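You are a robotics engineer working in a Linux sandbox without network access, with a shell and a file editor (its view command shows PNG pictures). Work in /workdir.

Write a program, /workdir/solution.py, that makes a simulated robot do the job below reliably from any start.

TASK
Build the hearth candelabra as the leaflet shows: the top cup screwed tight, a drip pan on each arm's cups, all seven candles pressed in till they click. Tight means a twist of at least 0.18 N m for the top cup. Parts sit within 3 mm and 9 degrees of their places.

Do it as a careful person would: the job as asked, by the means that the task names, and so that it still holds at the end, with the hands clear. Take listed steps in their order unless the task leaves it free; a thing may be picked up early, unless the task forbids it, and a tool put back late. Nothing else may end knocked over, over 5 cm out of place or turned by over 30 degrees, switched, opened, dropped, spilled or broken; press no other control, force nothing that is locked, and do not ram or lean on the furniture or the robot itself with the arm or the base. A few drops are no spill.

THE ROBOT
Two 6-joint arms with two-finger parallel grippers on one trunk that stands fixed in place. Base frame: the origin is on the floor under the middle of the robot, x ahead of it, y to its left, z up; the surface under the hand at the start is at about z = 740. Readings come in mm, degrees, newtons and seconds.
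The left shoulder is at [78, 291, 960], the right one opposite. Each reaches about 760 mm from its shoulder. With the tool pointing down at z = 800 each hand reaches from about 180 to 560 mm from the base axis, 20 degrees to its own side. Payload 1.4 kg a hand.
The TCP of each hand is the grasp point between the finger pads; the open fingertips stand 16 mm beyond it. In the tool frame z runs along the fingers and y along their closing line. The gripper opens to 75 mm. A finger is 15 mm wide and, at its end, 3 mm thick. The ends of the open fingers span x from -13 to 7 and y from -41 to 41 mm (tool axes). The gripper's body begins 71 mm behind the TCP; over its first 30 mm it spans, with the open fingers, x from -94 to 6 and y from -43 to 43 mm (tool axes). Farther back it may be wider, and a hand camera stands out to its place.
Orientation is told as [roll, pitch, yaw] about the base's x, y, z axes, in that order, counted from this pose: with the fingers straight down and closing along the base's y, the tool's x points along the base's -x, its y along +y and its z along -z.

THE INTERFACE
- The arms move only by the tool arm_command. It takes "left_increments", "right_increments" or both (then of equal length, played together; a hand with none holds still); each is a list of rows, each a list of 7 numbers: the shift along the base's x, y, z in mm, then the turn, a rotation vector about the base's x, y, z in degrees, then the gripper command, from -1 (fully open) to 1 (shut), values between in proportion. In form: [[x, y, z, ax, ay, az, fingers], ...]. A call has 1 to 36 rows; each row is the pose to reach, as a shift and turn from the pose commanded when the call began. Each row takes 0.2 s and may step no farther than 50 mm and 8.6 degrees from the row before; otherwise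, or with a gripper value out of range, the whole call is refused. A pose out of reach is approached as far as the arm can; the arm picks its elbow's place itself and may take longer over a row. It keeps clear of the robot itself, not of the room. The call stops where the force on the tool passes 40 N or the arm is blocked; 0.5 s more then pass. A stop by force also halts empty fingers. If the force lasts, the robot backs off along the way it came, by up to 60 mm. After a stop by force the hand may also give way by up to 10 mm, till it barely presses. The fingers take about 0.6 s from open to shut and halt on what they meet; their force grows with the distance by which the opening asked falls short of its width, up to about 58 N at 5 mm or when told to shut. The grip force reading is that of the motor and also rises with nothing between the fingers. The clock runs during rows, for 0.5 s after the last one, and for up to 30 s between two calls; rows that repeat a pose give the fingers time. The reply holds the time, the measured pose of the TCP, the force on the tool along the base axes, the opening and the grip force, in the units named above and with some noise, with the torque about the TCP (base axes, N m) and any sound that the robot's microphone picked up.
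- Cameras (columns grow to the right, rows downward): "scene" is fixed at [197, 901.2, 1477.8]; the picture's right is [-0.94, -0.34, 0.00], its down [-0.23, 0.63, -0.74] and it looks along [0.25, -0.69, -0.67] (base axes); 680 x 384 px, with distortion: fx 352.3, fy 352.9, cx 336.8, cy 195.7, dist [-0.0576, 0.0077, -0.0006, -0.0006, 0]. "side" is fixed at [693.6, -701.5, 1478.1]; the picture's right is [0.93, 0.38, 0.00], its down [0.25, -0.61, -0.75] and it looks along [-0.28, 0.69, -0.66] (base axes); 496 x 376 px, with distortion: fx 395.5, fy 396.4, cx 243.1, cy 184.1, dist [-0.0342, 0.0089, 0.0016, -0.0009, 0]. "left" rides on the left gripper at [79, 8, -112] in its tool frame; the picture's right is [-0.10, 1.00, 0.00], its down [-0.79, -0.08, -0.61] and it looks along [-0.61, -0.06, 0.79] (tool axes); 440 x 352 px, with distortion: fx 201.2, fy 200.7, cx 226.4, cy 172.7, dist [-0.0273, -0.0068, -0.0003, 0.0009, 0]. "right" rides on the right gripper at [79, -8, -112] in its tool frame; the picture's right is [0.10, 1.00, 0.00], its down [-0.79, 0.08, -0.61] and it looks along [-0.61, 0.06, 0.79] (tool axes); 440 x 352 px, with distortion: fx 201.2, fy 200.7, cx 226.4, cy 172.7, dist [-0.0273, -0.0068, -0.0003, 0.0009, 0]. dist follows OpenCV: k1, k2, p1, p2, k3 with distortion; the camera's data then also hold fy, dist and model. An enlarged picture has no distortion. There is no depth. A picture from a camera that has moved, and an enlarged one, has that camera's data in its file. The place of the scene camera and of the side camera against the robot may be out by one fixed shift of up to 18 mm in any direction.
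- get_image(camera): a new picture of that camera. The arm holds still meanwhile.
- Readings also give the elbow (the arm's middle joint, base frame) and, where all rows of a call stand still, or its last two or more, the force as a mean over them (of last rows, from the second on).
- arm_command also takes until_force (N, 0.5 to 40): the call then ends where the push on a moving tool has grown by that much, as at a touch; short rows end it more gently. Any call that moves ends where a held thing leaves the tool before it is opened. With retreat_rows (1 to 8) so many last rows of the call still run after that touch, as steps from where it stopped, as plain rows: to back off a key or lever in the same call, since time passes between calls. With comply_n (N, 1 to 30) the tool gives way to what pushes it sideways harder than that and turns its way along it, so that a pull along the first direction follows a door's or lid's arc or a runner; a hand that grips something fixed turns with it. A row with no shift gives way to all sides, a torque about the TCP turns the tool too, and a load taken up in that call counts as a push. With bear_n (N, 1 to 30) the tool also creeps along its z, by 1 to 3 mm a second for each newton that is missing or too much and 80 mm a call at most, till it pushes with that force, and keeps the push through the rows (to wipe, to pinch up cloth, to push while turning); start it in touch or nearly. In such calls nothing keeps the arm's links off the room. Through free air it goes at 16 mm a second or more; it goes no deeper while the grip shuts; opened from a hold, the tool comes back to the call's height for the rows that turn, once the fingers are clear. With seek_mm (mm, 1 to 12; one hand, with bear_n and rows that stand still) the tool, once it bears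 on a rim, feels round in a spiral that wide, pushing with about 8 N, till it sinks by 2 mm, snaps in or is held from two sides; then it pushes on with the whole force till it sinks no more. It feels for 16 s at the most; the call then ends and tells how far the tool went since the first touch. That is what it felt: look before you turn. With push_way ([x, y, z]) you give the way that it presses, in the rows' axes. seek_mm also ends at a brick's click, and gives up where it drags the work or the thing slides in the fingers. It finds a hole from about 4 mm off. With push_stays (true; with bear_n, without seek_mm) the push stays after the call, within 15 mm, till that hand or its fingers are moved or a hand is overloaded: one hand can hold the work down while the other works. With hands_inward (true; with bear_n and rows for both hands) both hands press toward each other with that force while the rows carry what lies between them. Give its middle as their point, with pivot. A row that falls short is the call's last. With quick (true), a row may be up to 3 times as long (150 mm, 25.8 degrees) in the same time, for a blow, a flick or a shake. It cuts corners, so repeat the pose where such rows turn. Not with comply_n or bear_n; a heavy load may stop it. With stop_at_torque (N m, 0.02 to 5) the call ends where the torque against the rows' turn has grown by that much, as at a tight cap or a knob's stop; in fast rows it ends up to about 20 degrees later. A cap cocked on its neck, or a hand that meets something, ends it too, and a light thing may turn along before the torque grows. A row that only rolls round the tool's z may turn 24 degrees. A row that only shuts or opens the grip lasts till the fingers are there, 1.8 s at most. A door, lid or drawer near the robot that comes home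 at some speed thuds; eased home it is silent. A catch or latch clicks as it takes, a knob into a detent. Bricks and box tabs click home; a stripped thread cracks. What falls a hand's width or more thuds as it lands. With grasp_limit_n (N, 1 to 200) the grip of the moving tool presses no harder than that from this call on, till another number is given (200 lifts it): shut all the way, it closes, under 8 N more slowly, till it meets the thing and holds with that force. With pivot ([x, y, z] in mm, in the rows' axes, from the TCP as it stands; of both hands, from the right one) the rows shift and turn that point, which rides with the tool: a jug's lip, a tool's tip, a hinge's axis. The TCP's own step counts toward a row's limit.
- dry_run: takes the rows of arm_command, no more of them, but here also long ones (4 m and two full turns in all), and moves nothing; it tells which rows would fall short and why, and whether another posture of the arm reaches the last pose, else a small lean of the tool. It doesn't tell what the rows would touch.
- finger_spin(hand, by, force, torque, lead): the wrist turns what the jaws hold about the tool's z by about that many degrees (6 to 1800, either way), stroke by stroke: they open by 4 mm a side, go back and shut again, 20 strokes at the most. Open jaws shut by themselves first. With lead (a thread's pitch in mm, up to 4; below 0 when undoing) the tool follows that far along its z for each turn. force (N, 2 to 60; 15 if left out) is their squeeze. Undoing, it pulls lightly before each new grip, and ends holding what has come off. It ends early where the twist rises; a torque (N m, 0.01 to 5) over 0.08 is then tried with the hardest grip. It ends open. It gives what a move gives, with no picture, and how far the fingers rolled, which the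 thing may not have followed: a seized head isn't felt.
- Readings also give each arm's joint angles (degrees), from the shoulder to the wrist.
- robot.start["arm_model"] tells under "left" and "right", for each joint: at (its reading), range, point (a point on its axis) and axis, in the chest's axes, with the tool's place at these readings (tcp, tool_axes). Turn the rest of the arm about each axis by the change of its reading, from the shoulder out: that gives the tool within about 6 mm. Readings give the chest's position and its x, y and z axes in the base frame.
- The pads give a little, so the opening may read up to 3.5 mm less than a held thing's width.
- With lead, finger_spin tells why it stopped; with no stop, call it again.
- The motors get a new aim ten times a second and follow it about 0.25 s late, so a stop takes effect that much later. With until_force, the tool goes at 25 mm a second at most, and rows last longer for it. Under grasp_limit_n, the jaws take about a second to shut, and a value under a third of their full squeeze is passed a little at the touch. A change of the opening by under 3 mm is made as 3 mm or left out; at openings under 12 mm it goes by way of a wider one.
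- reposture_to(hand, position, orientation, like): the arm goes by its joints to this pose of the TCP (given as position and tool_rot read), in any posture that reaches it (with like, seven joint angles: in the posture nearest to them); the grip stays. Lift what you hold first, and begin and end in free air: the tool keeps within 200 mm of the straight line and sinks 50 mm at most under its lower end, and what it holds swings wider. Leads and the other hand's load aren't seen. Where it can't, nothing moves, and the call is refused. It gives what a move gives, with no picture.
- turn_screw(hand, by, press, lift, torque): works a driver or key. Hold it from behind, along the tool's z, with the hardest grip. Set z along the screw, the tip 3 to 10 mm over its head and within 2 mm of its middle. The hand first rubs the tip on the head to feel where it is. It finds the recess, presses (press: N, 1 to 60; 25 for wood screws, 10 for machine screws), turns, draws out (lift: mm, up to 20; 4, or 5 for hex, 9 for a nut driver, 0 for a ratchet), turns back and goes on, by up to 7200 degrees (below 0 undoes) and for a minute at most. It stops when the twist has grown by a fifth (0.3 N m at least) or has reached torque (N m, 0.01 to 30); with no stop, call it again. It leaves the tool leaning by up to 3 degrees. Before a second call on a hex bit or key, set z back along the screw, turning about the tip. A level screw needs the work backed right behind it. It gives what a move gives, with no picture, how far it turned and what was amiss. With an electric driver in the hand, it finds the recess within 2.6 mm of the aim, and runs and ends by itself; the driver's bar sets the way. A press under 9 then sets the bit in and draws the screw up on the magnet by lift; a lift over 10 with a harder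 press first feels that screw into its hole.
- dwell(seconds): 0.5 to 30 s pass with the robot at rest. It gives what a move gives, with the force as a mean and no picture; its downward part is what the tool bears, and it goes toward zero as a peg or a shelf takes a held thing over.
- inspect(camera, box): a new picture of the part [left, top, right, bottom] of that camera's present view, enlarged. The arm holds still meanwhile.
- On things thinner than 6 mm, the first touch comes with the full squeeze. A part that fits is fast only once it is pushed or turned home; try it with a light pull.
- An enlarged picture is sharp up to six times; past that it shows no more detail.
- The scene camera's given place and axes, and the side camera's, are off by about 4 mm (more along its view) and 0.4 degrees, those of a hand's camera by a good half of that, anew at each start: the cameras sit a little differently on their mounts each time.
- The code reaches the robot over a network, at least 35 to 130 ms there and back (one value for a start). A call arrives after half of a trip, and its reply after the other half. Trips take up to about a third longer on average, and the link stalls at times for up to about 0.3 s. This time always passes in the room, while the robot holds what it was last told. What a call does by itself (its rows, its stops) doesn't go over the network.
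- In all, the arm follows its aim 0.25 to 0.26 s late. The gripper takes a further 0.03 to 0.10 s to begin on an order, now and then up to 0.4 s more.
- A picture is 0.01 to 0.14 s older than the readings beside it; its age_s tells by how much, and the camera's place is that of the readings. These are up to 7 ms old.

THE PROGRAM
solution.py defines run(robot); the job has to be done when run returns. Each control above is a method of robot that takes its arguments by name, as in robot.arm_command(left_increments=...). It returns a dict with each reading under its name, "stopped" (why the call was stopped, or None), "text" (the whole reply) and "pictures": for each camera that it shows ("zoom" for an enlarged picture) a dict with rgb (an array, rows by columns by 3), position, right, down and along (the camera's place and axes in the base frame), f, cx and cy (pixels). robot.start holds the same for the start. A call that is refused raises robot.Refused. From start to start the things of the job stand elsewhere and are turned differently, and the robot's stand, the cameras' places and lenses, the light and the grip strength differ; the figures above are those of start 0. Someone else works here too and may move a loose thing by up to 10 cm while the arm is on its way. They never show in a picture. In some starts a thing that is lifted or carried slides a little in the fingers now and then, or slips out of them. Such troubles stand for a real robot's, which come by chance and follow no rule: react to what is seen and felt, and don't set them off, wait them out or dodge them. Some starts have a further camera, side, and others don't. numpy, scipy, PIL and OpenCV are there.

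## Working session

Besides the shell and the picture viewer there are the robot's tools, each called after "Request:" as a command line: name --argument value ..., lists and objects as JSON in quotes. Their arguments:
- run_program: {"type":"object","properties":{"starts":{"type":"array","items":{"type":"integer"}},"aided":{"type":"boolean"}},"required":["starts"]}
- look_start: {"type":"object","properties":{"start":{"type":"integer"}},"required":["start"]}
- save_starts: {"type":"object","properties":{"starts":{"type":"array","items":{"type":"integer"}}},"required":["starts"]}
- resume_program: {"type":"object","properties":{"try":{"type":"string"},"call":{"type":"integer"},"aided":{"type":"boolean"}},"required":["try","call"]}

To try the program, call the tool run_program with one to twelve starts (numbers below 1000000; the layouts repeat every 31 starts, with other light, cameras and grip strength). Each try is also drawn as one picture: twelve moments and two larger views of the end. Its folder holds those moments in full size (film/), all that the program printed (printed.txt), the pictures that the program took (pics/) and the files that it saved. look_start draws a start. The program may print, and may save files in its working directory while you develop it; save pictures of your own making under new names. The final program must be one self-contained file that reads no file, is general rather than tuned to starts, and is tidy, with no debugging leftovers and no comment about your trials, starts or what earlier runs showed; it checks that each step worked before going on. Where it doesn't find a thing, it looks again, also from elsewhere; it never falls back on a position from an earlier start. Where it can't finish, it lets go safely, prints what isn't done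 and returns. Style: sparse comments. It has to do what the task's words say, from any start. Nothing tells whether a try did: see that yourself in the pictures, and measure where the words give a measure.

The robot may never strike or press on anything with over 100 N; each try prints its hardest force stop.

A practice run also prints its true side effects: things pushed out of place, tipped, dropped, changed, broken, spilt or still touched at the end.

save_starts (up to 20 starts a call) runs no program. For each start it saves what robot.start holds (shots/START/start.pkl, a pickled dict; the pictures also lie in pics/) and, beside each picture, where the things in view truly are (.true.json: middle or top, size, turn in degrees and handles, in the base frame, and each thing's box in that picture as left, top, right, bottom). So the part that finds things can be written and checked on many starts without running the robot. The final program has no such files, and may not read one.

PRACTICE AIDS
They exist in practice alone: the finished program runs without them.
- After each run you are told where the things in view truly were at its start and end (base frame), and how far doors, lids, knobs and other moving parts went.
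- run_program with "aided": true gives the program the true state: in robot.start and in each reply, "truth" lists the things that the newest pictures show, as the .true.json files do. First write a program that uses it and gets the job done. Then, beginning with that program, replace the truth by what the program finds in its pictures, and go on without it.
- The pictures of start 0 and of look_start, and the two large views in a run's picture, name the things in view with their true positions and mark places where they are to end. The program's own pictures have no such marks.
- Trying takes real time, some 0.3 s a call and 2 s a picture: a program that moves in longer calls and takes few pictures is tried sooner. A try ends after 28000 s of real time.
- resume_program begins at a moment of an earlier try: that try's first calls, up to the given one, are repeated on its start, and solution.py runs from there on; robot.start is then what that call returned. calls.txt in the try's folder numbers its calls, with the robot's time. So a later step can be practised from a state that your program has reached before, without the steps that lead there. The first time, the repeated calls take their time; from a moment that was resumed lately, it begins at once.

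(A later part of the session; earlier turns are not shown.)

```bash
        say("  stroke", free, z, hand.width, hand.reply[hand.side + "_wrist_torque"], hand.reply[hand.side + "_contact_force"])
        hand.fingers(54)
        z = max(z - PITCH * 0.6, cup.seat.z)
        if not free and tighten(bench, hand, foot, z + 37):
            return True
    return False


def check(bench, hand, thing, rise):
    """Lifts the hand off a part that was just let go, and looks whether it sits in its place."""
    hand.slide(raised(hand.pose, max(rise, hover_over(thing, hand.pose))))
    seat = thing.seat
    if not bench.measure(hand, thing, {thing: PERCHED}) and not look_round(bench, thing, {thing: PERCHED}):
        bench.forget(thing)
        raise Trouble(f"the {seat.name} isn't on the candelabra")
    off = thing.T[:3, 3] - place_of(seat)[:3, 3]
    say("  seated", seat.name, off, thing.T[2, 2])
    return np.linalg.norm(off) < 3 and thing.T[2, 2] > math.cos(math.radians(7))


def choose(bench, seat):
    """The part that is best brought to a seat and the plan for it; where none can be, one is shifted first."""
    target = target_of(bench, seat)
    for _ in range(4):
        parts = [t for t in bench.of(seat.kind) if t.seat is None]
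        plans = [(bench.plan(t, target), t) for t in parts]
        plans = [(plan, t) for plan, t in plans if plan]
        if plans:
            return max(plans, key=lambda item: item[0].merit)
        ghosts = ghosts_at(bench.of(FOOT)[0].pose)
        stops = ((t, next_stop(bench, t, functools.partial(bench.plan, t, target, slack=np.inf), ghosts)) for t in parts)
        thing, stop = next(((t, stop) for t, stop in stops if stop), (None, None))
        if stop is None:
            break
        move(bench, thing, stop)
    raise Trouble(f"no {seat.kind.name} can be brought to its place")


def fit_part(bench, seat):
    holder, target = bench.of(seat.holder)[0], target_of(bench, seat)
    thing = next((t for t in bench.things if t.seat is seat), None)
    if thing is None:
        plan, thing = choose(bench, seat)
        say("FIT", seat.name, thing.middle, plan.hand.side, plan.merit, plan.grasp.cost)
        pick(bench, thing, plan)
        plan.hand.heard = ""
        place = insert(bench, plan.hand, seat)
    else:
        plan = bench.plan(thing, target)
        say("REFIT", seat.name, thing.T[:3, 3])
        if plan is None:
            raise Trouble(f"the {seat.name} isn't home and can't be reached")
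        grip(bench, thing, plan)
        place = min(target.places, key=lambda T: np.linalg.norm(twist_to(holder.pose @ T, np.zeros(3), thing.pose)))
        plan.hand.settle(holder.pose @ place @ inv(thing.T), 2, 1)
    hand, fast = plan.hand, True
    thing.seat = seat
    if seat.kind is CANDLE:
        fast = press(hand, holder.pose @ place @ inv(thing.T))
    if seat.kind is CUP:
        roll_to(hand, holder, (inv(holder.pose) @ hand.pose)[2, 3] - 3, -113, 10)
        let_go(bench, hand, holder.pose @ place, holder, SEATED)
        fast = screw_on(bench, hand, thing)
        bench.attach(thing, holder.pose @ place_of(seat), holder, SEATED * [1, 1, 6, 1, 1, 1])
    else:
        let_go(bench, hand, holder.pose @ at_height(place, seat.z), holder, SEATED)
    thing.home = check(bench, hand, thing, target.hover - place[2, 3]) and fast
    if not thing.home:
        raise Trouble(f"the {seat.name} isn't home")


# ---------------------------------------------------------------- the job

def undone(bench):
    return [seat for seat in SEATS if not any(t.seat is seat and t.home for t in bench.things)]


def put_aside(bench, hand):
    thing = hand.held
    thing.seat = None
    look_at_held(bench, hand)
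    ghosts = [g for foot in bench.of(FOOT) if foot.home for g in ghosts_at(foot.pose)]
    for tilt in thing.kind.tilts:
        for _, stop in stops_for(bench, thing, ghosts, tilt):
            if bench.puts(hand, stop, inv(thing.T), hand.held_width, bench.space()).max() > -np.inf:
                return set_down(bench, hand, stop)
    raise Trouble(f"there is no place for the {thing.kind.name}")


def free_hands(bench):
    """Gets both hands empty and away from the things."""
    for hand in bench.hands:
        if hand.dropped:
            bench.forget(hand.held)
            hand.held = None
        if hand.held:
            foot = next((t for t in bench.of(FOOT) if t is not hand.held), None)
            if foot and np.linalg.norm((hand.held.pose - foot.pose)[:2, 3]) < 15:
                hand.slide(raised(hand.pose, max(TABLE + ROD_TOP + 14 - hand.held.pose[2, 3], 0)), 4)
            put_aside(bench, hand)
        elif bench.space().clearance(hand.spheres(hand.q, hand.width)) < 15:
            hand.fingers(max(hand.opening, 30))
            hand.slide(raised(hand.pose, 50))


def next_step(bench):
    free_hands(bench)
    if bench.missing():
        hands = sorted(bench.hands, key=lambda hand: -hand.reply["t"])
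        if bench.table_edges is not None:
            hands[0].fingers(75) if bench.is_free(hands[0], hands[0].pose, 10) else None
            scan(bench, hands[0])
        survey(bench, hands)
    if FOOT in bench.missing() or RACK in bench.missing():
        raise Trouble("the foot or the rack isn't found")
    if not bench.of(FOOT)[0].home:
        place_foot(bench)
    else:
        fit_part(bench, undone(bench)[0])


def run(robot):
    bench, failures, trouble = Bench(robot), 0, None
    for hand in bench.hands:
        bench.calibrate(hand)
    work(bench)


def work(bench):
    failures, trouble, robot = 0, None, bench.hands[0].robot
    while undone(bench) and failures < 6:
        try:
            next_step(bench)
            failures = 0
            snap(bench)
        except (Trouble, robot.Refused) as error:
            failures, trouble = failures + 1, error
            say("TROUBLE", error)
    for tidy in (free_hands, lambda b: b.park(b.hands[0]), lambda b: b.park(b.hands[1])):
        with contextlib.suppress(Trouble, robot.Refused):
            tidy(bench)
    if undone(bench):
        print(f"Stopped: {trouble}. Not done: {', '.join(seat.name for seat in undone(bench))}.")
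    else:
        print("The candelabra is built.")
E
python3 - <<'E'
p='/workdir/exp/dev_base.py'; s=open(p).read()
s=s.replace("def run(robot):\n    global REC","job=run\ndef main(robot): job(robot)\ndef run(robot):\n    global REC")
s=s.replace("        if isinstance(o,Kind): return 'kind:'+o.name\n","        if isinstance(o,Kind): return 'kind:'+o.name\n        if isinstance(o,Seat): return 'seat:%d'%[x is o for x in SEATS].index(True)\n")
s=s.replace("        if k=='robot': return REC\n","        if k=='robot': return REC\n        if k.startswith('seat:'): return SEATS[int(k[5:])]\n")
s=s.replace("    for h in RACK_HOLES[:7]","    b.table_edges=np.array([[-1,0,min(min(apply(t.pose,t.kind.skin)[:,0]) for t in b.things if t.kind not in ARMS)-25],[0,-1,-480],[0,1,-650]],float)\n    for h in RACK_HOLES[:7]")
open(p,'w').write(s)
p='/workdir/src/a_geom.py'; s=open(p).read()
open(p,'w').write(s)
E
cat > tmp/rehearse.py <<'E'
"""offline rehearsal of the whole job with perfect sight: rehearse.py n..."""
import sys,time; sys.path.insert(0,'/workdir/tmp')
import fake,lay,pickle; g=fake.g; np=g['np']
g['snap']=lambda *a:None
def rehearse(n,show=False):
    r=fake.R(n%31); R=g['REC']=g['Rec'](r); b=g['Bench'](R); g['from_truth'](b,n); t0=time.time()
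    if n>=31:
        rng=np.random.default_rng(n); d=rng.normal(0,18,2)
        for t in b.things:
            if t.parent is None: t.T=g['displaced'](t.T,t.kind.middle,np.r_[d+rng.normal(0,3,2),0,0,0,rng.uniform(-180,180) if t.kind in(g['CUP'],g['FOOT']) else rng.normal(0,2)])
    far=max(g['apply'](t.pose,t.kind.skin)[:,0].max() for t in b.things if t.kind is not g['RACK'] and abs(t.middle[1])<250)
    b.walls=[(g['pose']((max(far+15,690)+150,0,740)),g['vec'](150,250,240),0.0)]
    before=pickle.loads(pickle.dumps([(t.kind.name,t.pose) for t in b.things])); kinds={k.name:k for k in g['KINDS_ALL']}
    import io,contextlib; out=io.StringIO()
    with contextlib.redirect_stdout(out): g['work'](b)
    N=R.notes; open(f'/tmp/fake/notes{n}.txt','w').write('\n'.join(N))
    moves=[x.split('MOVE ')[1].split(' [')[0] for x in N if 'MOVE' in x]; worst=sorted((float(x.split()[-2]),x.split('FIT ')[1].split(' [')[0],x.split()[-1]) for x in N if '] FIT' in x)[:2]
    f=b.of(g['FOOT'])[0].pose
    print(n,out.getvalue().strip()[:90],f[:2,3].round(),round(g['bearing'](f[:3,0])),'moves',len(moves),[m for m in moves if m not in('drip pan','sleeve','foot')],worst,{x.split('TROUBLE')[1] for x in N if 'TROUBLE' in x} or '','%.0fs'%(time.time()-t0),flush=True)
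    return lay.plan_view(g,[g['Thing'](kinds[k],T) for k,T in before],n,extra=g['ghosts_at'](f)[:14])
if __name__=='__main__':
    from multiprocessing import Pool
    ns=[int(a) for a in sys.argv[1:]] if len(sys.argv)!=3 else range(int(sys.argv[1]),int(sys.argv[2]))
    with Pool(2) as p: lay.grid(p.map(rehearse,ns,1),4)
E
python3 - <<'E'
p='/workdir/tmp/fake.py'; s=open(p).read()
s=s.replace('''_pick=g['Bench'].pick
def pick(s,thing,plan): R.w=plan.grasp.width; return _pick(s,thing,plan)
g['Bench'].pick=pick
''','''_grip=g['grip']
def grip(b,thing,plan): R.w=plan.grasp.width; return _grip(b,thing,plan)
g['grip']=grip
g['scan']=lambda *a:[]
''')
s=s.replace("        return s.reply()\n    def reposture_to","        return dict(s.reply(),heard='snap',stopped='torque' if 'stop_at_torque' in k else None,left_wrist_torque=[0,0,1],right_wrist_torque=[0,0,1])\n    def reposture_to")
open(p,'w').write(s)
E
export OMP_NUM_THREADS=1 OPENBLAS_NUM_THREADS=1; ./build.sh src/*.py exp/dev_base.py && python3 tmp/rehearse.py 0 2
```

```text
1 The candelabra is built. [290. -60.] 75 moves 5 ['top cup'] [(-1.71, 'long arm', '0.26'), (-1.62, 'sleeve 1', '0.44')]  11s
0 The candelabra is built. [310. -40.] 60 moves 5 ['top cup'] [(-1.63, 'sleeve 1', '0.44'), (-1.6, 'long arm', '0.26')]  11s
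```

```bash
cd /workdir && wc -l src/*.py exp/*.py tmp/*.py && cat build.sh
```

```text
   145 src/a_geom.py
   116 src/b_shapes.py
   218 src/c_vision.py
   117 src/d_parts.py
   100 src/e_belief.py
   195 src/f_hand.py
    92 src/g_space.py
   210 src/h_bench.py
   176 src/i_scan.py
    78 src/j_handle.py
   186 src/k_stage.py
   265 src/l_build.py
   105 exp/dev_base.py
    44 exp/e0_base.py
    24 exp/e1.py
     2 exp/e10.py
    27 exp/e11.py
    11 exp/e12.py
    24 exp/e13.py
    13 exp/e14.py
    38 exp/e15.py
    26 exp/e16.py
     7 exp/e17.py
    45 exp/e2.py
    16 exp/e3.py
    40 exp/e4.py
    23 exp/e5.py
    21 exp/e6.py
    24 exp/e7.py
    15 exp/e8.py
    11 exp/e9.py
     9 tmp/c1.py
    15 tmp/c2.py
    12 tmp/c3.py
    39 tmp/cal.py
     8 tmp/calls.py
    14 tmp/col.py
    17 tmp/d1.py
    21 tmp/dev.py
    26 tmp/dims.py
    21 tmp/ev.py
    38 tmp/fake.py
    22 tmp/fits.py
    16 tmp/kin0.py
    25 tmp/lay.py
    18 tmp/look.py
    25 tmp/models.py
    13 tmp/mont.py
    24 tmp/rehearse.py
    13 tmp/sheet.py
     7 tmp/sol.py
    16 tmp/t1.py
    43 tmp/t2.py
    38 tmp/t3.py
    23 tmp/t4.py
    15 tmp/t5.py
    26 tmp/t6.py
    39 tmp/t7.py
    56 tmp/t8.py
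    16 tmp/truth.py
  3069 total
#!/bin/bash
# usage: build.sh files...
cd /workdir; python3 - "$@" <<'P'
import sys
open('solution.py','w').write('\n\n'.join(open(f).read().strip('\n')+'\n' for f in sys.argv[1:]))
P
python3 -m py_compile solution.py
```

```bash
cd /workdir && cat src/a_geom.py src/b_shapes.py src/c_vision.py
```

```text
import collections
import contextlib
import functools
import itertools
import math

import cv2
import numpy as np
from scipy.sparse.csgraph import dijkstra
from scipy.spatial import ConvexHull, cKDTree
from scipy.spatial.transform import Rotation

UP = np.array([0.0, 0.0, 1.0])
TOOL_DOWN = np.diag([-1.0, 1.0, -1.0])
SIDE = {"left": 1.0, "right": -1.0}


def vec(*values):
    return np.array(values, float)


def unit(v):
    return v / (np.linalg.norm(v) + 1e-12)


def wrap(angle, period=360.0):
    return (angle + period / 2) % period - period / 2


def turn(rotvec):
    """Rotation matrix of a rotation vector in degrees."""
    return cv2.Rodrigues(np.radians(np.asarray(rotvec, float)))[0]


def rotvec_of(R):
    return np.degrees(Rotation.from_matrix(R).as_rotvec())


def about(axis, angle):
    """Rotation matrices about one axis, for an angle or an array of them."""
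    k = "xyz".index(axis)
    i, j = (k + 1) % 3, (k + 2) % 3
    R = np.zeros(np.shape(angle) + (3, 3))
    R[..., i, i] = R[..., j, j] = np.cos(np.radians(angle))
    R[..., j, i] = np.sin(np.radians(angle))
    R[..., i, j], R[..., k, k] = -R[..., j, i], 1
    return R


def heading(angle):
    return vec(math.cos(math.radians(angle)), math.sin(math.radians(angle)), 0)


def bearing(v):
    return math.degrees(math.atan2(v[1], v[0]))


def align(a, b):
    """The smallest rotation that takes direction a to direction b."""
    axis = np.cross(a, b)
    return turn(unit(axis) * math.degrees(math.atan2(np.linalg.norm(axis), a @ b)))


def pose(p, R=np.eye(3)):
    T = np.zeros(np.broadcast_shapes(np.shape(p)[:-1], R.shape[:-2]) + (4, 4))
    T[..., :3, :3], T[..., :3, 3], T[..., 3, 3] = R, p, 1
    return T


def inv(T):
    return pose(-T[:3, :3].T @ T[:3, 3], T[:3, :3].T)


def apply(T, points):
    if T.ndim == 2:
        return np.asarray(points) @ T[:3, :3].T + T[:3, 3]
    return points @ T[..., :3, :3].swapaxes(-1, -2) + T[..., None, :3, 3]


def shifted(T, by):
    return pose(T[..., :3, 3] + by, T[..., :3, :3])


def raised(T, by):
    return shifted(T, np.asarray(by)[..., None] * UP)


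def spun(angle):
    return pose((0, 0, 0), about("z", angle))


def apart(a, b):
    return np.linalg.norm(a[:3, 3] - b[:3, 3])


def tool_pose(p, yaw, lean):
    """Closing line level; the fingers lean towards the bearing `yaw`, with the camera behind them."""
    return pose(p, about("z", yaw) @ about("y", -lean) @ TOOL_DOWN)


# ---------------------------------------------------------------- arm kinematics

JOINT_RANGE = np.array([[-148, 148], [-88, 118], [26, 175], [-88, 88], [-88, 88], [-118, 118]], float)
UPPER_ARM, FOREARM, FOREARM_RISE = 264.0, math.hypot(245, 60), math.degrees(math.atan2(60, 245))
WRIST_LINK, WRIST_TO_TCP = 74.0, vec(44.0, 0.0, 166.3)


def shoulder(side):
    return vec(60.0, 300.0 * SIDE[side], 960.0)


def links(side, q):
    """Origins and axes of the six joints, and the tool pose."""
    q1, q2, q3, q4, q5, q6 = np.moveaxis(q, -1, 0)
    R1 = about("z", q1)
    p2 = shoulder(side) + 20 * R1[..., 0]
    p3 = p2 + R1 @ about("y", q2) @ vec(0, 0, UPPER_ARM)
    p4 = p3 + R1 @ about("y", q2 + q3 - 90) @ vec(245, 0, 60)
    R4 = R1 @ about("y", q2 + q3 + q4 - 180)
    p5 = p4 - WRIST_LINK * R4[..., 2]
    R5 = R4 @ about("x", q5)
    R = R5 @ about("z", q6) @ TOOL_DOWN
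    origins = np.stack([p2 - 20 * R1[..., 0], p2, p3, p4, p5, p5], -2)
    axes = np.stack([R1[..., 2], R1[..., 1], R1[..., 1], R1[..., 1], R4[..., 0], R5[..., 2]], -2)
    return origins, axes, pose(p5 + R @ WRIST_TO_TCP, R)


def joints_for(side, T):
    """Joint angles that give the tool pose; out of their range where the pose is out of reach."""
    x, y, z = np.moveaxis(T[..., :3, 3] - T[..., :3, :3] @ WRIST_TO_TCP - shoulder(side), -1, 0)
    az = np.arctan2(y, x)
    M = about("z", -np.degrees(az)) @ T[..., :3, :3] @ TOOL_DOWN
    pitch = np.arctan2(M[..., 0, 2], M[..., 2, 2])
    swing = -np.arcsin(np.clip(M[..., 1, 2], -1, 1))
    roll = np.arctan2(M[..., 1, 0], M[..., 1, 1])
    r, z = np.hypot(x, y) - 20 + WRIST_LINK * np.sin(pitch), z + WRIST_LINK * np.cos(pitch)
    d = np.clip(np.hypot(r, z), 40, UPPER_ARM + FOREARM - 0.01)
    q2 = np.arctan2(r, z) - np.arccos((UPPER_ARM ** 2 + d * d - FOREARM ** 2) / (2 * UPPER_ARM * d))
    q3 = np.arccos((d * d - UPPER_ARM ** 2 - FOREARM ** 2) / (2 * UPPER_ARM * FOREARM)) + math.radians(FOREARM_RISE)
    return np.degrees(np.stack([az, q2, q3, pitch + np.pi - q2 - q3, swing, roll], -1))


def joint_margin(q):
    """Degrees left to the nearest joint stop or to the stretched elbow."""
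    return np.minimum(q - JOINT_RANGE[:, 0], JOINT_RANGE[:, 1] - q).min(-1)
# ---------------------------------------------------------------- shapes of the parts

HEX_NORMALS = np.array([heading(a)[:2] for a in (0, 60, 120)])


class Turned:
    """A solid given by its (radius, height) outline; round, or hexagonal with the radius taken to a flat."""

    def __init__(self, outline, x=0.0, hexagon=False, brass=False, plain=()):
        self.outline = np.array(outline, float)
        self.x, self.hexagon, self.brass, self.plain = x, hexagon, brass, plain
        self.top, self.bottom = self.outline[:, 1].max(), self.outline[:, 1].min()
        self.radius = self.outline[:, 0].max() * (1.155 if hexagon else 1.0)
        self.mask = np.zeros((int((self.top - self.bottom) * 10) + 9, int(self.radius * 10) + 9), np.uint8)
        corners = np.round((self.outline - [0, self.bottom]) * 10 + [0, 4]).astype(np.int32)
        cv2.fillPoly(self.mask, [corners], 1)
        self.mask = cv2.erode(self.mask, np.ones((5, 5), np.uint8)) > 0

    def contains(self, p):
        xy = p[..., :2] - [self.x, 0]
        r = np.abs(xy @ HEX_NORMALS.T).max(-1) if self.hexagon else np.hypot(xy[..., 0], xy[..., 1])
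        rows = np.clip((p[..., 2] - self.bottom) * 10 + 4.5, 0, self.mask.shape[0] - 1).astype(int)
        return self.mask[rows, np.minimum(r * 10 + 0.5, self.mask.shape[1] - 1).astype(int)]

    def bounds(self):
        return vec(self.x - self.radius, -self.radius, self.bottom), vec(self.x + self.radius, self.radius, self.top)

    def ring(self, r, z, n):
        a = np.radians(30 + 60 * np.arange(6)) if self.hexagon else np.arange(n) * 2 * np.pi / n
        r = r * (1.1547 if self.hexagon else 1.0)
        return np.c_[self.x + r * np.cos(a), r * np.sin(a), np.full(len(a), z)]

    def edges(self, eye, step):
        """Points and tangents of the creases and of the outline as seen from `eye`."""
        out = []
        view = eye - [self.x, 0, 0]
        for i, (r, z) in enumerate(self.outline):
            r1, z1 = self.outline[(i + 1) % len(self.outline)]
            if r > 0 and i not in self.plain:
                ring = self.ring(r, z, max(12, int(6.3 * r / step)))
                if self.hexagon:
                    out += [segment(a, b, step) for a, b in zip(ring, np.roll(ring, 1, 0))]
                else:
                    out.append(np.c_[ring, -ring[:, 1] / r, (ring[:, 0] - self.x) / r, 0 * ring[:, 0]])
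            if min(r, r1) <= 0 or z1 - z < 2.5:
                continue
            if self.hexagon:
                out += [segment(a, b, step) for a, b in zip(self.ring(r, z, 6), self.ring(r1, z1, 6))]
                continue
            c = (r + (r1 - r) / (z1 - z) * (view[2] - z)) / max(math.hypot(view[0], view[1]), 1e-6)
            if abs(c) < 1:
                for sign in (-1, 1):
                    d = heading(bearing(view) + sign * math.degrees(math.acos(c)))
                    out.append(segment(d * r + [self.x, 0, z], d * r1 + [self.x, 0, z1], step))
        return out

    def hulls(self):
        """Convex pieces that together cover the solid."""
        pairs = zip(self.outline, np.roll(self.outline, -1, 0))
        return [np.r_[self.ring(*a, 24), self.ring(*b, 24)] for a, b in pairs if b[1] > a[1]]


class Convex:
    """The hull of some corners, with the lines that show as edges."""

    brass = False

    def __init__(self, corners, lines=()):
        self.corners, self.lines = np.array(corners, float), [np.array(line, float) for line in lines]
        self.planes = np.unique(ConvexHull(self.corners).equations.round(4), axis=0)

    def contains(self, p):
        return (p @ self.planes[:, :3].T + self.planes[:, 3] < -0.2).all(-1)

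    def bounds(self):
        return self.corners.min(0), self.corners.max(0)

    def edges(self, eye, step):
        return [segment(a, b, step) for line in self.lines for a, b in zip(line, line[1:])]

    def hulls(self):
        return [self.corners]


def block(xs, ys, zs, sharp=""):
    """A box whose edges along the axes named in `sharp` show."""
    corners = np.array(list(itertools.product(xs, ys, zs)), float)
    pairs = [(a, b) for a, b in itertools.combinations(corners, 2) if (a != b).sum() == 1]
    return Convex(corners, [(a, b) for a, b in pairs if "xyz"[np.argmax(a != b)] in sharp])


def segment(a, b, step):
    n = max(2, int(np.linalg.norm(b - a) / step))
    t = (np.arange(n)[:, None] + 0.5) / n
    return np.c_[a + t * (b - a), np.tile(unit(b - a), (n, 1))]


def hidden(points, eye, solids, T=np.eye(4)):
    """Which of the points are behind the solids (at pose T) when seen from `eye`."""
    to_local = inv(T)
    points, eye = apply(to_local, points), apply(to_local, eye)
    rays = eye - points
    length = np.linalg.norm(rays, axis=1)
    rays = rays / length[:, None]
    out = np.zeros(len(points), bool)
    safe = np.where(np.abs(rays) < 1e-9, 1e-9, rays)
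    for solid in solids:
        low, high = solid.bounds()
        a, b = (low - points) / safe, (high - points) / safe
        enter = np.maximum(np.minimum(a, b).max(1), 0.3)
        leave = np.minimum(np.maximum(a, b).min(1), length)
        k = np.flatnonzero((leave > enter) & ~out)
        if len(k):
            t = enter[k, None] + (leave - enter)[k, None] * np.linspace(0, 1, 40) ** 1.6
            out[k] = solid.contains(points[k, None] + t[..., None] * rays[k, None]).any(1)
    return out
# ---------------------------------------------------------------- pictures and model fitting

class Picture:
    """An undistorted picture with the camera pose `T` (x right, y down, z along the view)."""

    def __init__(self, data):
        self.f, self.centre = float(data["f"]), vec(data["cx"], data["cy"])
        self.rgb = np.asarray(data["rgb"])
        self.size = vec(self.rgb.shape[1], self.rgb.shape[0])
        if data.get("dist") is not None:
            K = np.array([[self.f, 0, self.centre[0]], [0, data.get("fy", self.f), self.centre[1]], [0, 0, 1]])
            square = np.array([[self.f, 0, self.centre[0]], [0, self.f, self.centre[1]], [0, 0, 1]])
            self.rgb = cv2.undistort(self.rgb, K, np.array(data["dist"], float), None, square)
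        u, _, vt = np.linalg.svd(np.array([data["right"], data["down"], data["along"]], float).T)
        self.T = pose(data["position"], u @ vt)
        self.image = self.rgb.astype(np.float32)
        self.smooth = cv2.GaussianBlur(self.image, (0, 0), 0.8)
        self.level = cv2.GaussianBlur(self.image.mean(2), (0, 0), 4) + 25

    @property
    def eye(self):
        return self.T[:3, 3]

    def project(self, points):
        p = (np.asarray(points) - self.eye) @ self.T[:3, :3]
        return self.centre + self.f * p[..., :2] / np.maximum(p[..., 2:], 1.0)

    def ray(self, pixel):
        p = (np.asarray(pixel, float) - self.centre) / self.f
        return np.concatenate([p, np.ones_like(p[..., :1])], -1) @ self.T[:3, :3].T

    def on_level(self, pixel, z):
        d = self.ray(pixel)
        return self.eye + d * (z - self.eye[2]) / np.minimum(d[..., 2:], -1e-3)

    def sees(self, points, margin=3.0):
        uv = self.project(points)
        ahead = (np.asarray(points) - self.eye) @ self.T[:3, 2] > 10
        return ahead & ((uv > margin) & (uv < self.size - 1 - margin)).all(-1)

    def scale(self, point):
        """Pixels per millimetre at a point."""
        return self.f / max((point - self.eye) @ self.T[:3, 2], 20.0)


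def sample(image, uv):
    uv = uv.astype(np.float32)
    return cv2.remap(image, uv[..., 0], uv[..., 1], cv2.INTER_LINEAR, borderMode=cv2.BORDER_REPLICATE)


def visible_edges(pic, solids, T, blockers=(), spacing=5.0):
    """Edge points and tangents, in the part's own frame, that the picture can show."""
    eye = apply(inv(T), pic.eye)
    centre = apply(T, np.mean([sum(s.bounds()) / 2 for s in solids], 0))
    step = spacing / pic.scale(centre)
    E = np.concatenate([e for s in solids for e in s.edges(eye, step)])
    E = E[pic.sees(apply(T, E[:, :3]))]
    E = E[~hidden(E[:, :3], eye, solids)]
    for other, where in blockers:
        E = E[~hidden(apply(T, E[:, :3]), pic.eye, other, where)]
    return E


def in_picture(pic, E, T):
    P = apply(T, E[:, :3])
    uv = pic.project(P)
    t = pic.project(P + 0.05 * E[:, 3:] @ T[:3, :3].T) - uv
    t /= np.linalg.norm(t, axis=1, keepdims=True) + 1e-12
    return P, uv, t[:, ::-1] * [1, -1]


def edge_offsets(pic, uv, normal, reach):
    """For each point, how far along its normal the nearest clear edge lies, and how clear it is."""
    s = np.arange(-math.ceil(reach) - 2, math.ceil(reach) + 2.1, 0.5)
    line = uv[:, None] + s[None, :, None] * normal[:, None]
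    along = (normal[:, ::-1] * [1, -1])[:, None]
    profile = sum(sample(pic.smooth, line + k * along) for k in (-2, 0, 2)) / 3
    slope = np.linalg.norm(profile[:, 2:] - profile[:, :-2], axis=2) / sample(pic.level, uv[:, None])
    s = s[1:-1]
    peak = (slope[:, 1:-1] >= slope[:, :-2]) & (slope[:, 1:-1] > slope[:, 2:]) & (np.abs(s[1:-1]) <= reach)
    merit = peak * slope[:, 1:-1] / (slope[:, 1:-1] + 0.08) * np.exp(-(s[1:-1] / reach) ** 2)
    i, k = np.arange(len(uv)), merit.argmax(1) + 1
    a, b, c = slope[i, k - 1], slope[i, k], slope[i, k + 1]
    offset = s[k] + 0.25 * np.clip((c - a) / np.maximum(2 * b - a - c, 1e-9), -1, 1)
    return offset, (merit.max(1) > 0) * b * b / (b * b + 0.05 ** 2)


class Fit:
    """A fitted pose; `support` is the share of the expected edges that the picture shows."""

    def __init__(self, T, support=0.0, count=0, information=np.zeros((6, 6))):
        self.T, self.support, self.count, self.information = T, support, count, information


def displaced(T, pivot, twist):
    """The pose shifted, and turned about its own point `pivot`."""
    at = apply(T, pivot)
    return pose(at + twist[:3], turn(twist[3:])) @ pose(-at) @ T


def twist_to(T, pivot, other):
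    return np.r_[apply(other, pivot) - apply(T, pivot), rotvec_of(other[:3, :3] @ T[:3, :3].T)]


def refine(pic, solids, T, pivot, prior, stiffness, blockers=(), reaches=(8, 6, 4, 3, 2, 2, 1.5)):
    """Moves a pose till the model's edges lie on the picture's, while a spring draws it to the prior."""
    for n, reach in enumerate(reaches):
        if n in (0, 3):
            E = visible_edges(pic, solids, T, blockers)
            if len(E) < 20:
                return Fit(T)
        P, uv, normal = in_picture(pic, E, T)
        offset, clear = edge_offsets(pic, uv, normal, reach)
        depth = (P - pic.eye) @ pic.T[:3, 2]
        pull = np.c_[normal * pic.f, -(normal * (uv - pic.centre)).sum(1)] / depth[:, None] @ pic.T[:3, :3].T
        J = np.c_[pull, np.radians(np.cross(P - apply(T, pivot), pull))]
        back, step = twist_to(T, pivot, prior), np.zeros(6)
        for width in (reach, reach * 0.6, reach * 0.4):
            weight = clear / (1 + ((offset - J @ step) / width) ** 2) ** 2 / (reach * reach)
            information = J.T @ (J * weight[:, None])
            step = np.linalg.solve(information + stiffness, J.T @ (weight * offset) + stiffness @ back)
        T = displaced(T, pivot, step)
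    return Fit(T, float((clear * (np.abs(offset - J @ step) < 1.0)).mean()), len(E), information)


def edge_field(pic, shrink):
    """Edge direction (as a doubled angle) weighted by how clear the edge is."""
    image = cv2.resize(pic.image, None, fx=1 / shrink, fy=1 / shrink, interpolation=cv2.INTER_AREA)
    level = cv2.resize(pic.level, image.shape[1::-1], interpolation=cv2.INTER_AREA)[..., None]
    gx, gy = (cv2.Sobel(image, cv2.CV_32F, *d, ksize=3) / (8 * level) for d in ((1, 0), (0, 1)))
    field = np.dstack([(gx * gx - gy * gy).sum(2), 2 * (gx * gy).sum(2)])
    return cv2.GaussianBlur(field / (np.linalg.norm(field, axis=2, keepdims=True) + 0.05 ** 2), (0, 0), 0.7)


def search(pic, solids, guesses, reach, blockers=(), shrink=2):
    """Slides each guessed pose up to `reach` mm across the view; gives (score, pose), the best first."""
    field = edge_field(pic, shrink)
    found = []
    for T in guesses:
        E = visible_edges(pic, solids, T, blockers, 2.5 * shrink)
        if len(E) < 12:
            continue
        P, uv, n = in_picture(pic, E, T)
        middle = P.mean(0)
        span = int(min(reach * pic.scale(middle) / shrink, 150)) + 1
        at = np.round((uv + 0.5) / shrink - 0.5).astype(int)
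        low, high = at.min(0), at.max(0) + 1
        template = np.zeros((high[1] - low[1], high[0] - low[0], 2), np.float32)
        np.add.at(template, (at[:, 1] - low[1], at[:, 0] - low[0]), np.c_[n[:, 0] ** 2 - n[:, 1] ** 2, 2 * n.prod(1)])
        padded = np.pad(field, ((span + 2, span + 2), (span + 2, span + 2), (0, 0)))
        window = padded[low[1] + 2:high[1] + 2 * span + 2, low[0] + 2:high[0] + 2 * span + 2]
        _, score, _, where = cv2.minMaxLoc(cv2.matchTemplate(window, template, cv2.TM_CCORR))
        new = unit(pic.ray(pic.project(middle) + (vec(*where) - span) * shrink))
        moved = pic.eye + new * np.linalg.norm(middle - pic.eye) - middle
        found.append((score / (len(E) + 10), shifted(T, moved)))
    return sorted(found, key=lambda item: -item[0])


def deviation(spread):
    return math.sqrt(spread.diagonal()[:3].max())


def locate(pic, solids, T, pivot, spread, blockers=(), is_round=False, reach=np.inf):
    """The best fit of a model that is expected at pose T; `spread` is the covariance of that at the pivot."""
    axis = np.r_[0, 0, 0, T[:3, 2]] * is_round
    flat = np.eye(6) - np.outer(axis, axis)
    spread = flat @ spread @ flat + np.diag(vec(0.5, 0.5, 0.5, 0.2, 0.2, 0.2) ** 2)
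    view = unit(apply(T, pivot) - pic.eye)
    errors = 1.2 * np.random.default_rng(0).multivariate_normal(np.zeros(6), spread, 12)
    guesses = [displaced(T, pivot, np.r_[view * (view @ e[:3]), e[3:]]) for e in [np.zeros(6), *errors, *-errors]]
    found = search(pic, solids, guesses, min(reach, 3.5 * deviation(spread)), blockers, 3)
    stiffness = np.linalg.inv(4 * spread)
    fits = [refine(pic, solids, start, pivot, T, stiffness, blockers) for _, start in found[:3]]
    return max(fits, key=lambda fit: fit.support, default=Fit(T))


# ---------------------------------------------------------------- colours and outlines

def tints(pic):
    red, green, blue = np.moveaxis(np.log(pic.smooth + 6), 2, 0)
    return np.dstack([green - red, green - blue, green])


def colour_masks(pic, table_tint):
    """Sorts the pixels by their tint against the table's."""
    a, b, light = np.moveaxis(tints(pic) - table_tint, 2, 0)
    brass = (b > 0.28) & (b > -0.9 * a) & (light > -1.5)
    wood = (a < -0.3) & ~brass & (light > -1)
    return {"table": (np.abs(a) < 0.09) & (np.abs(b) < 0.12) & (light > -1), "brass": brass, "wood": wood,
            "pale": (a < -0.09) & ~brass & ~wood & (light > -0.5)}


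def morph(mask, how, pixels):
    kernel = cv2.getStructuringElement(cv2.MORPH_ELLIPSE, (2 * int(pixels) + 1,) * 2)
    return cv2.morphologyEx(mask.astype(np.uint8), how, kernel) > 0


def filled(pic, outlines):
    mask = np.zeros(pic.rgb.shape[:2], np.uint8)
    for outline in outlines:
        cv2.fillConvexPoly(mask, cv2.convexHull(np.round(outline).astype(np.int32)), 1)
    return mask > 0


def cover(pic, items):
    """The pixels that are covered by some (solids, pose) pairs."""
    pieces = (apply(T, hull) for solids, T in items for solid in solids for hull in solid.hulls())
    return filled(pic, (pic.project(P) for P in pieces if ((P - pic.eye) @ pic.T[:3, 2] > 5).any()))


def blobs(mask):
    """The pixels of each patch of a mask, the largest first."""
    count, labels = cv2.connectedComponents(morph(mask, cv2.MORPH_OPEN, 1).astype(np.uint8))
    return sorted((np.argwhere(labels == k)[:, ::-1] for k in range(1, count)), key=len, reverse=True)


def share(mask, pixels):
    return mask[pixels[:, 1], pixels[:, 0]].mean()
```

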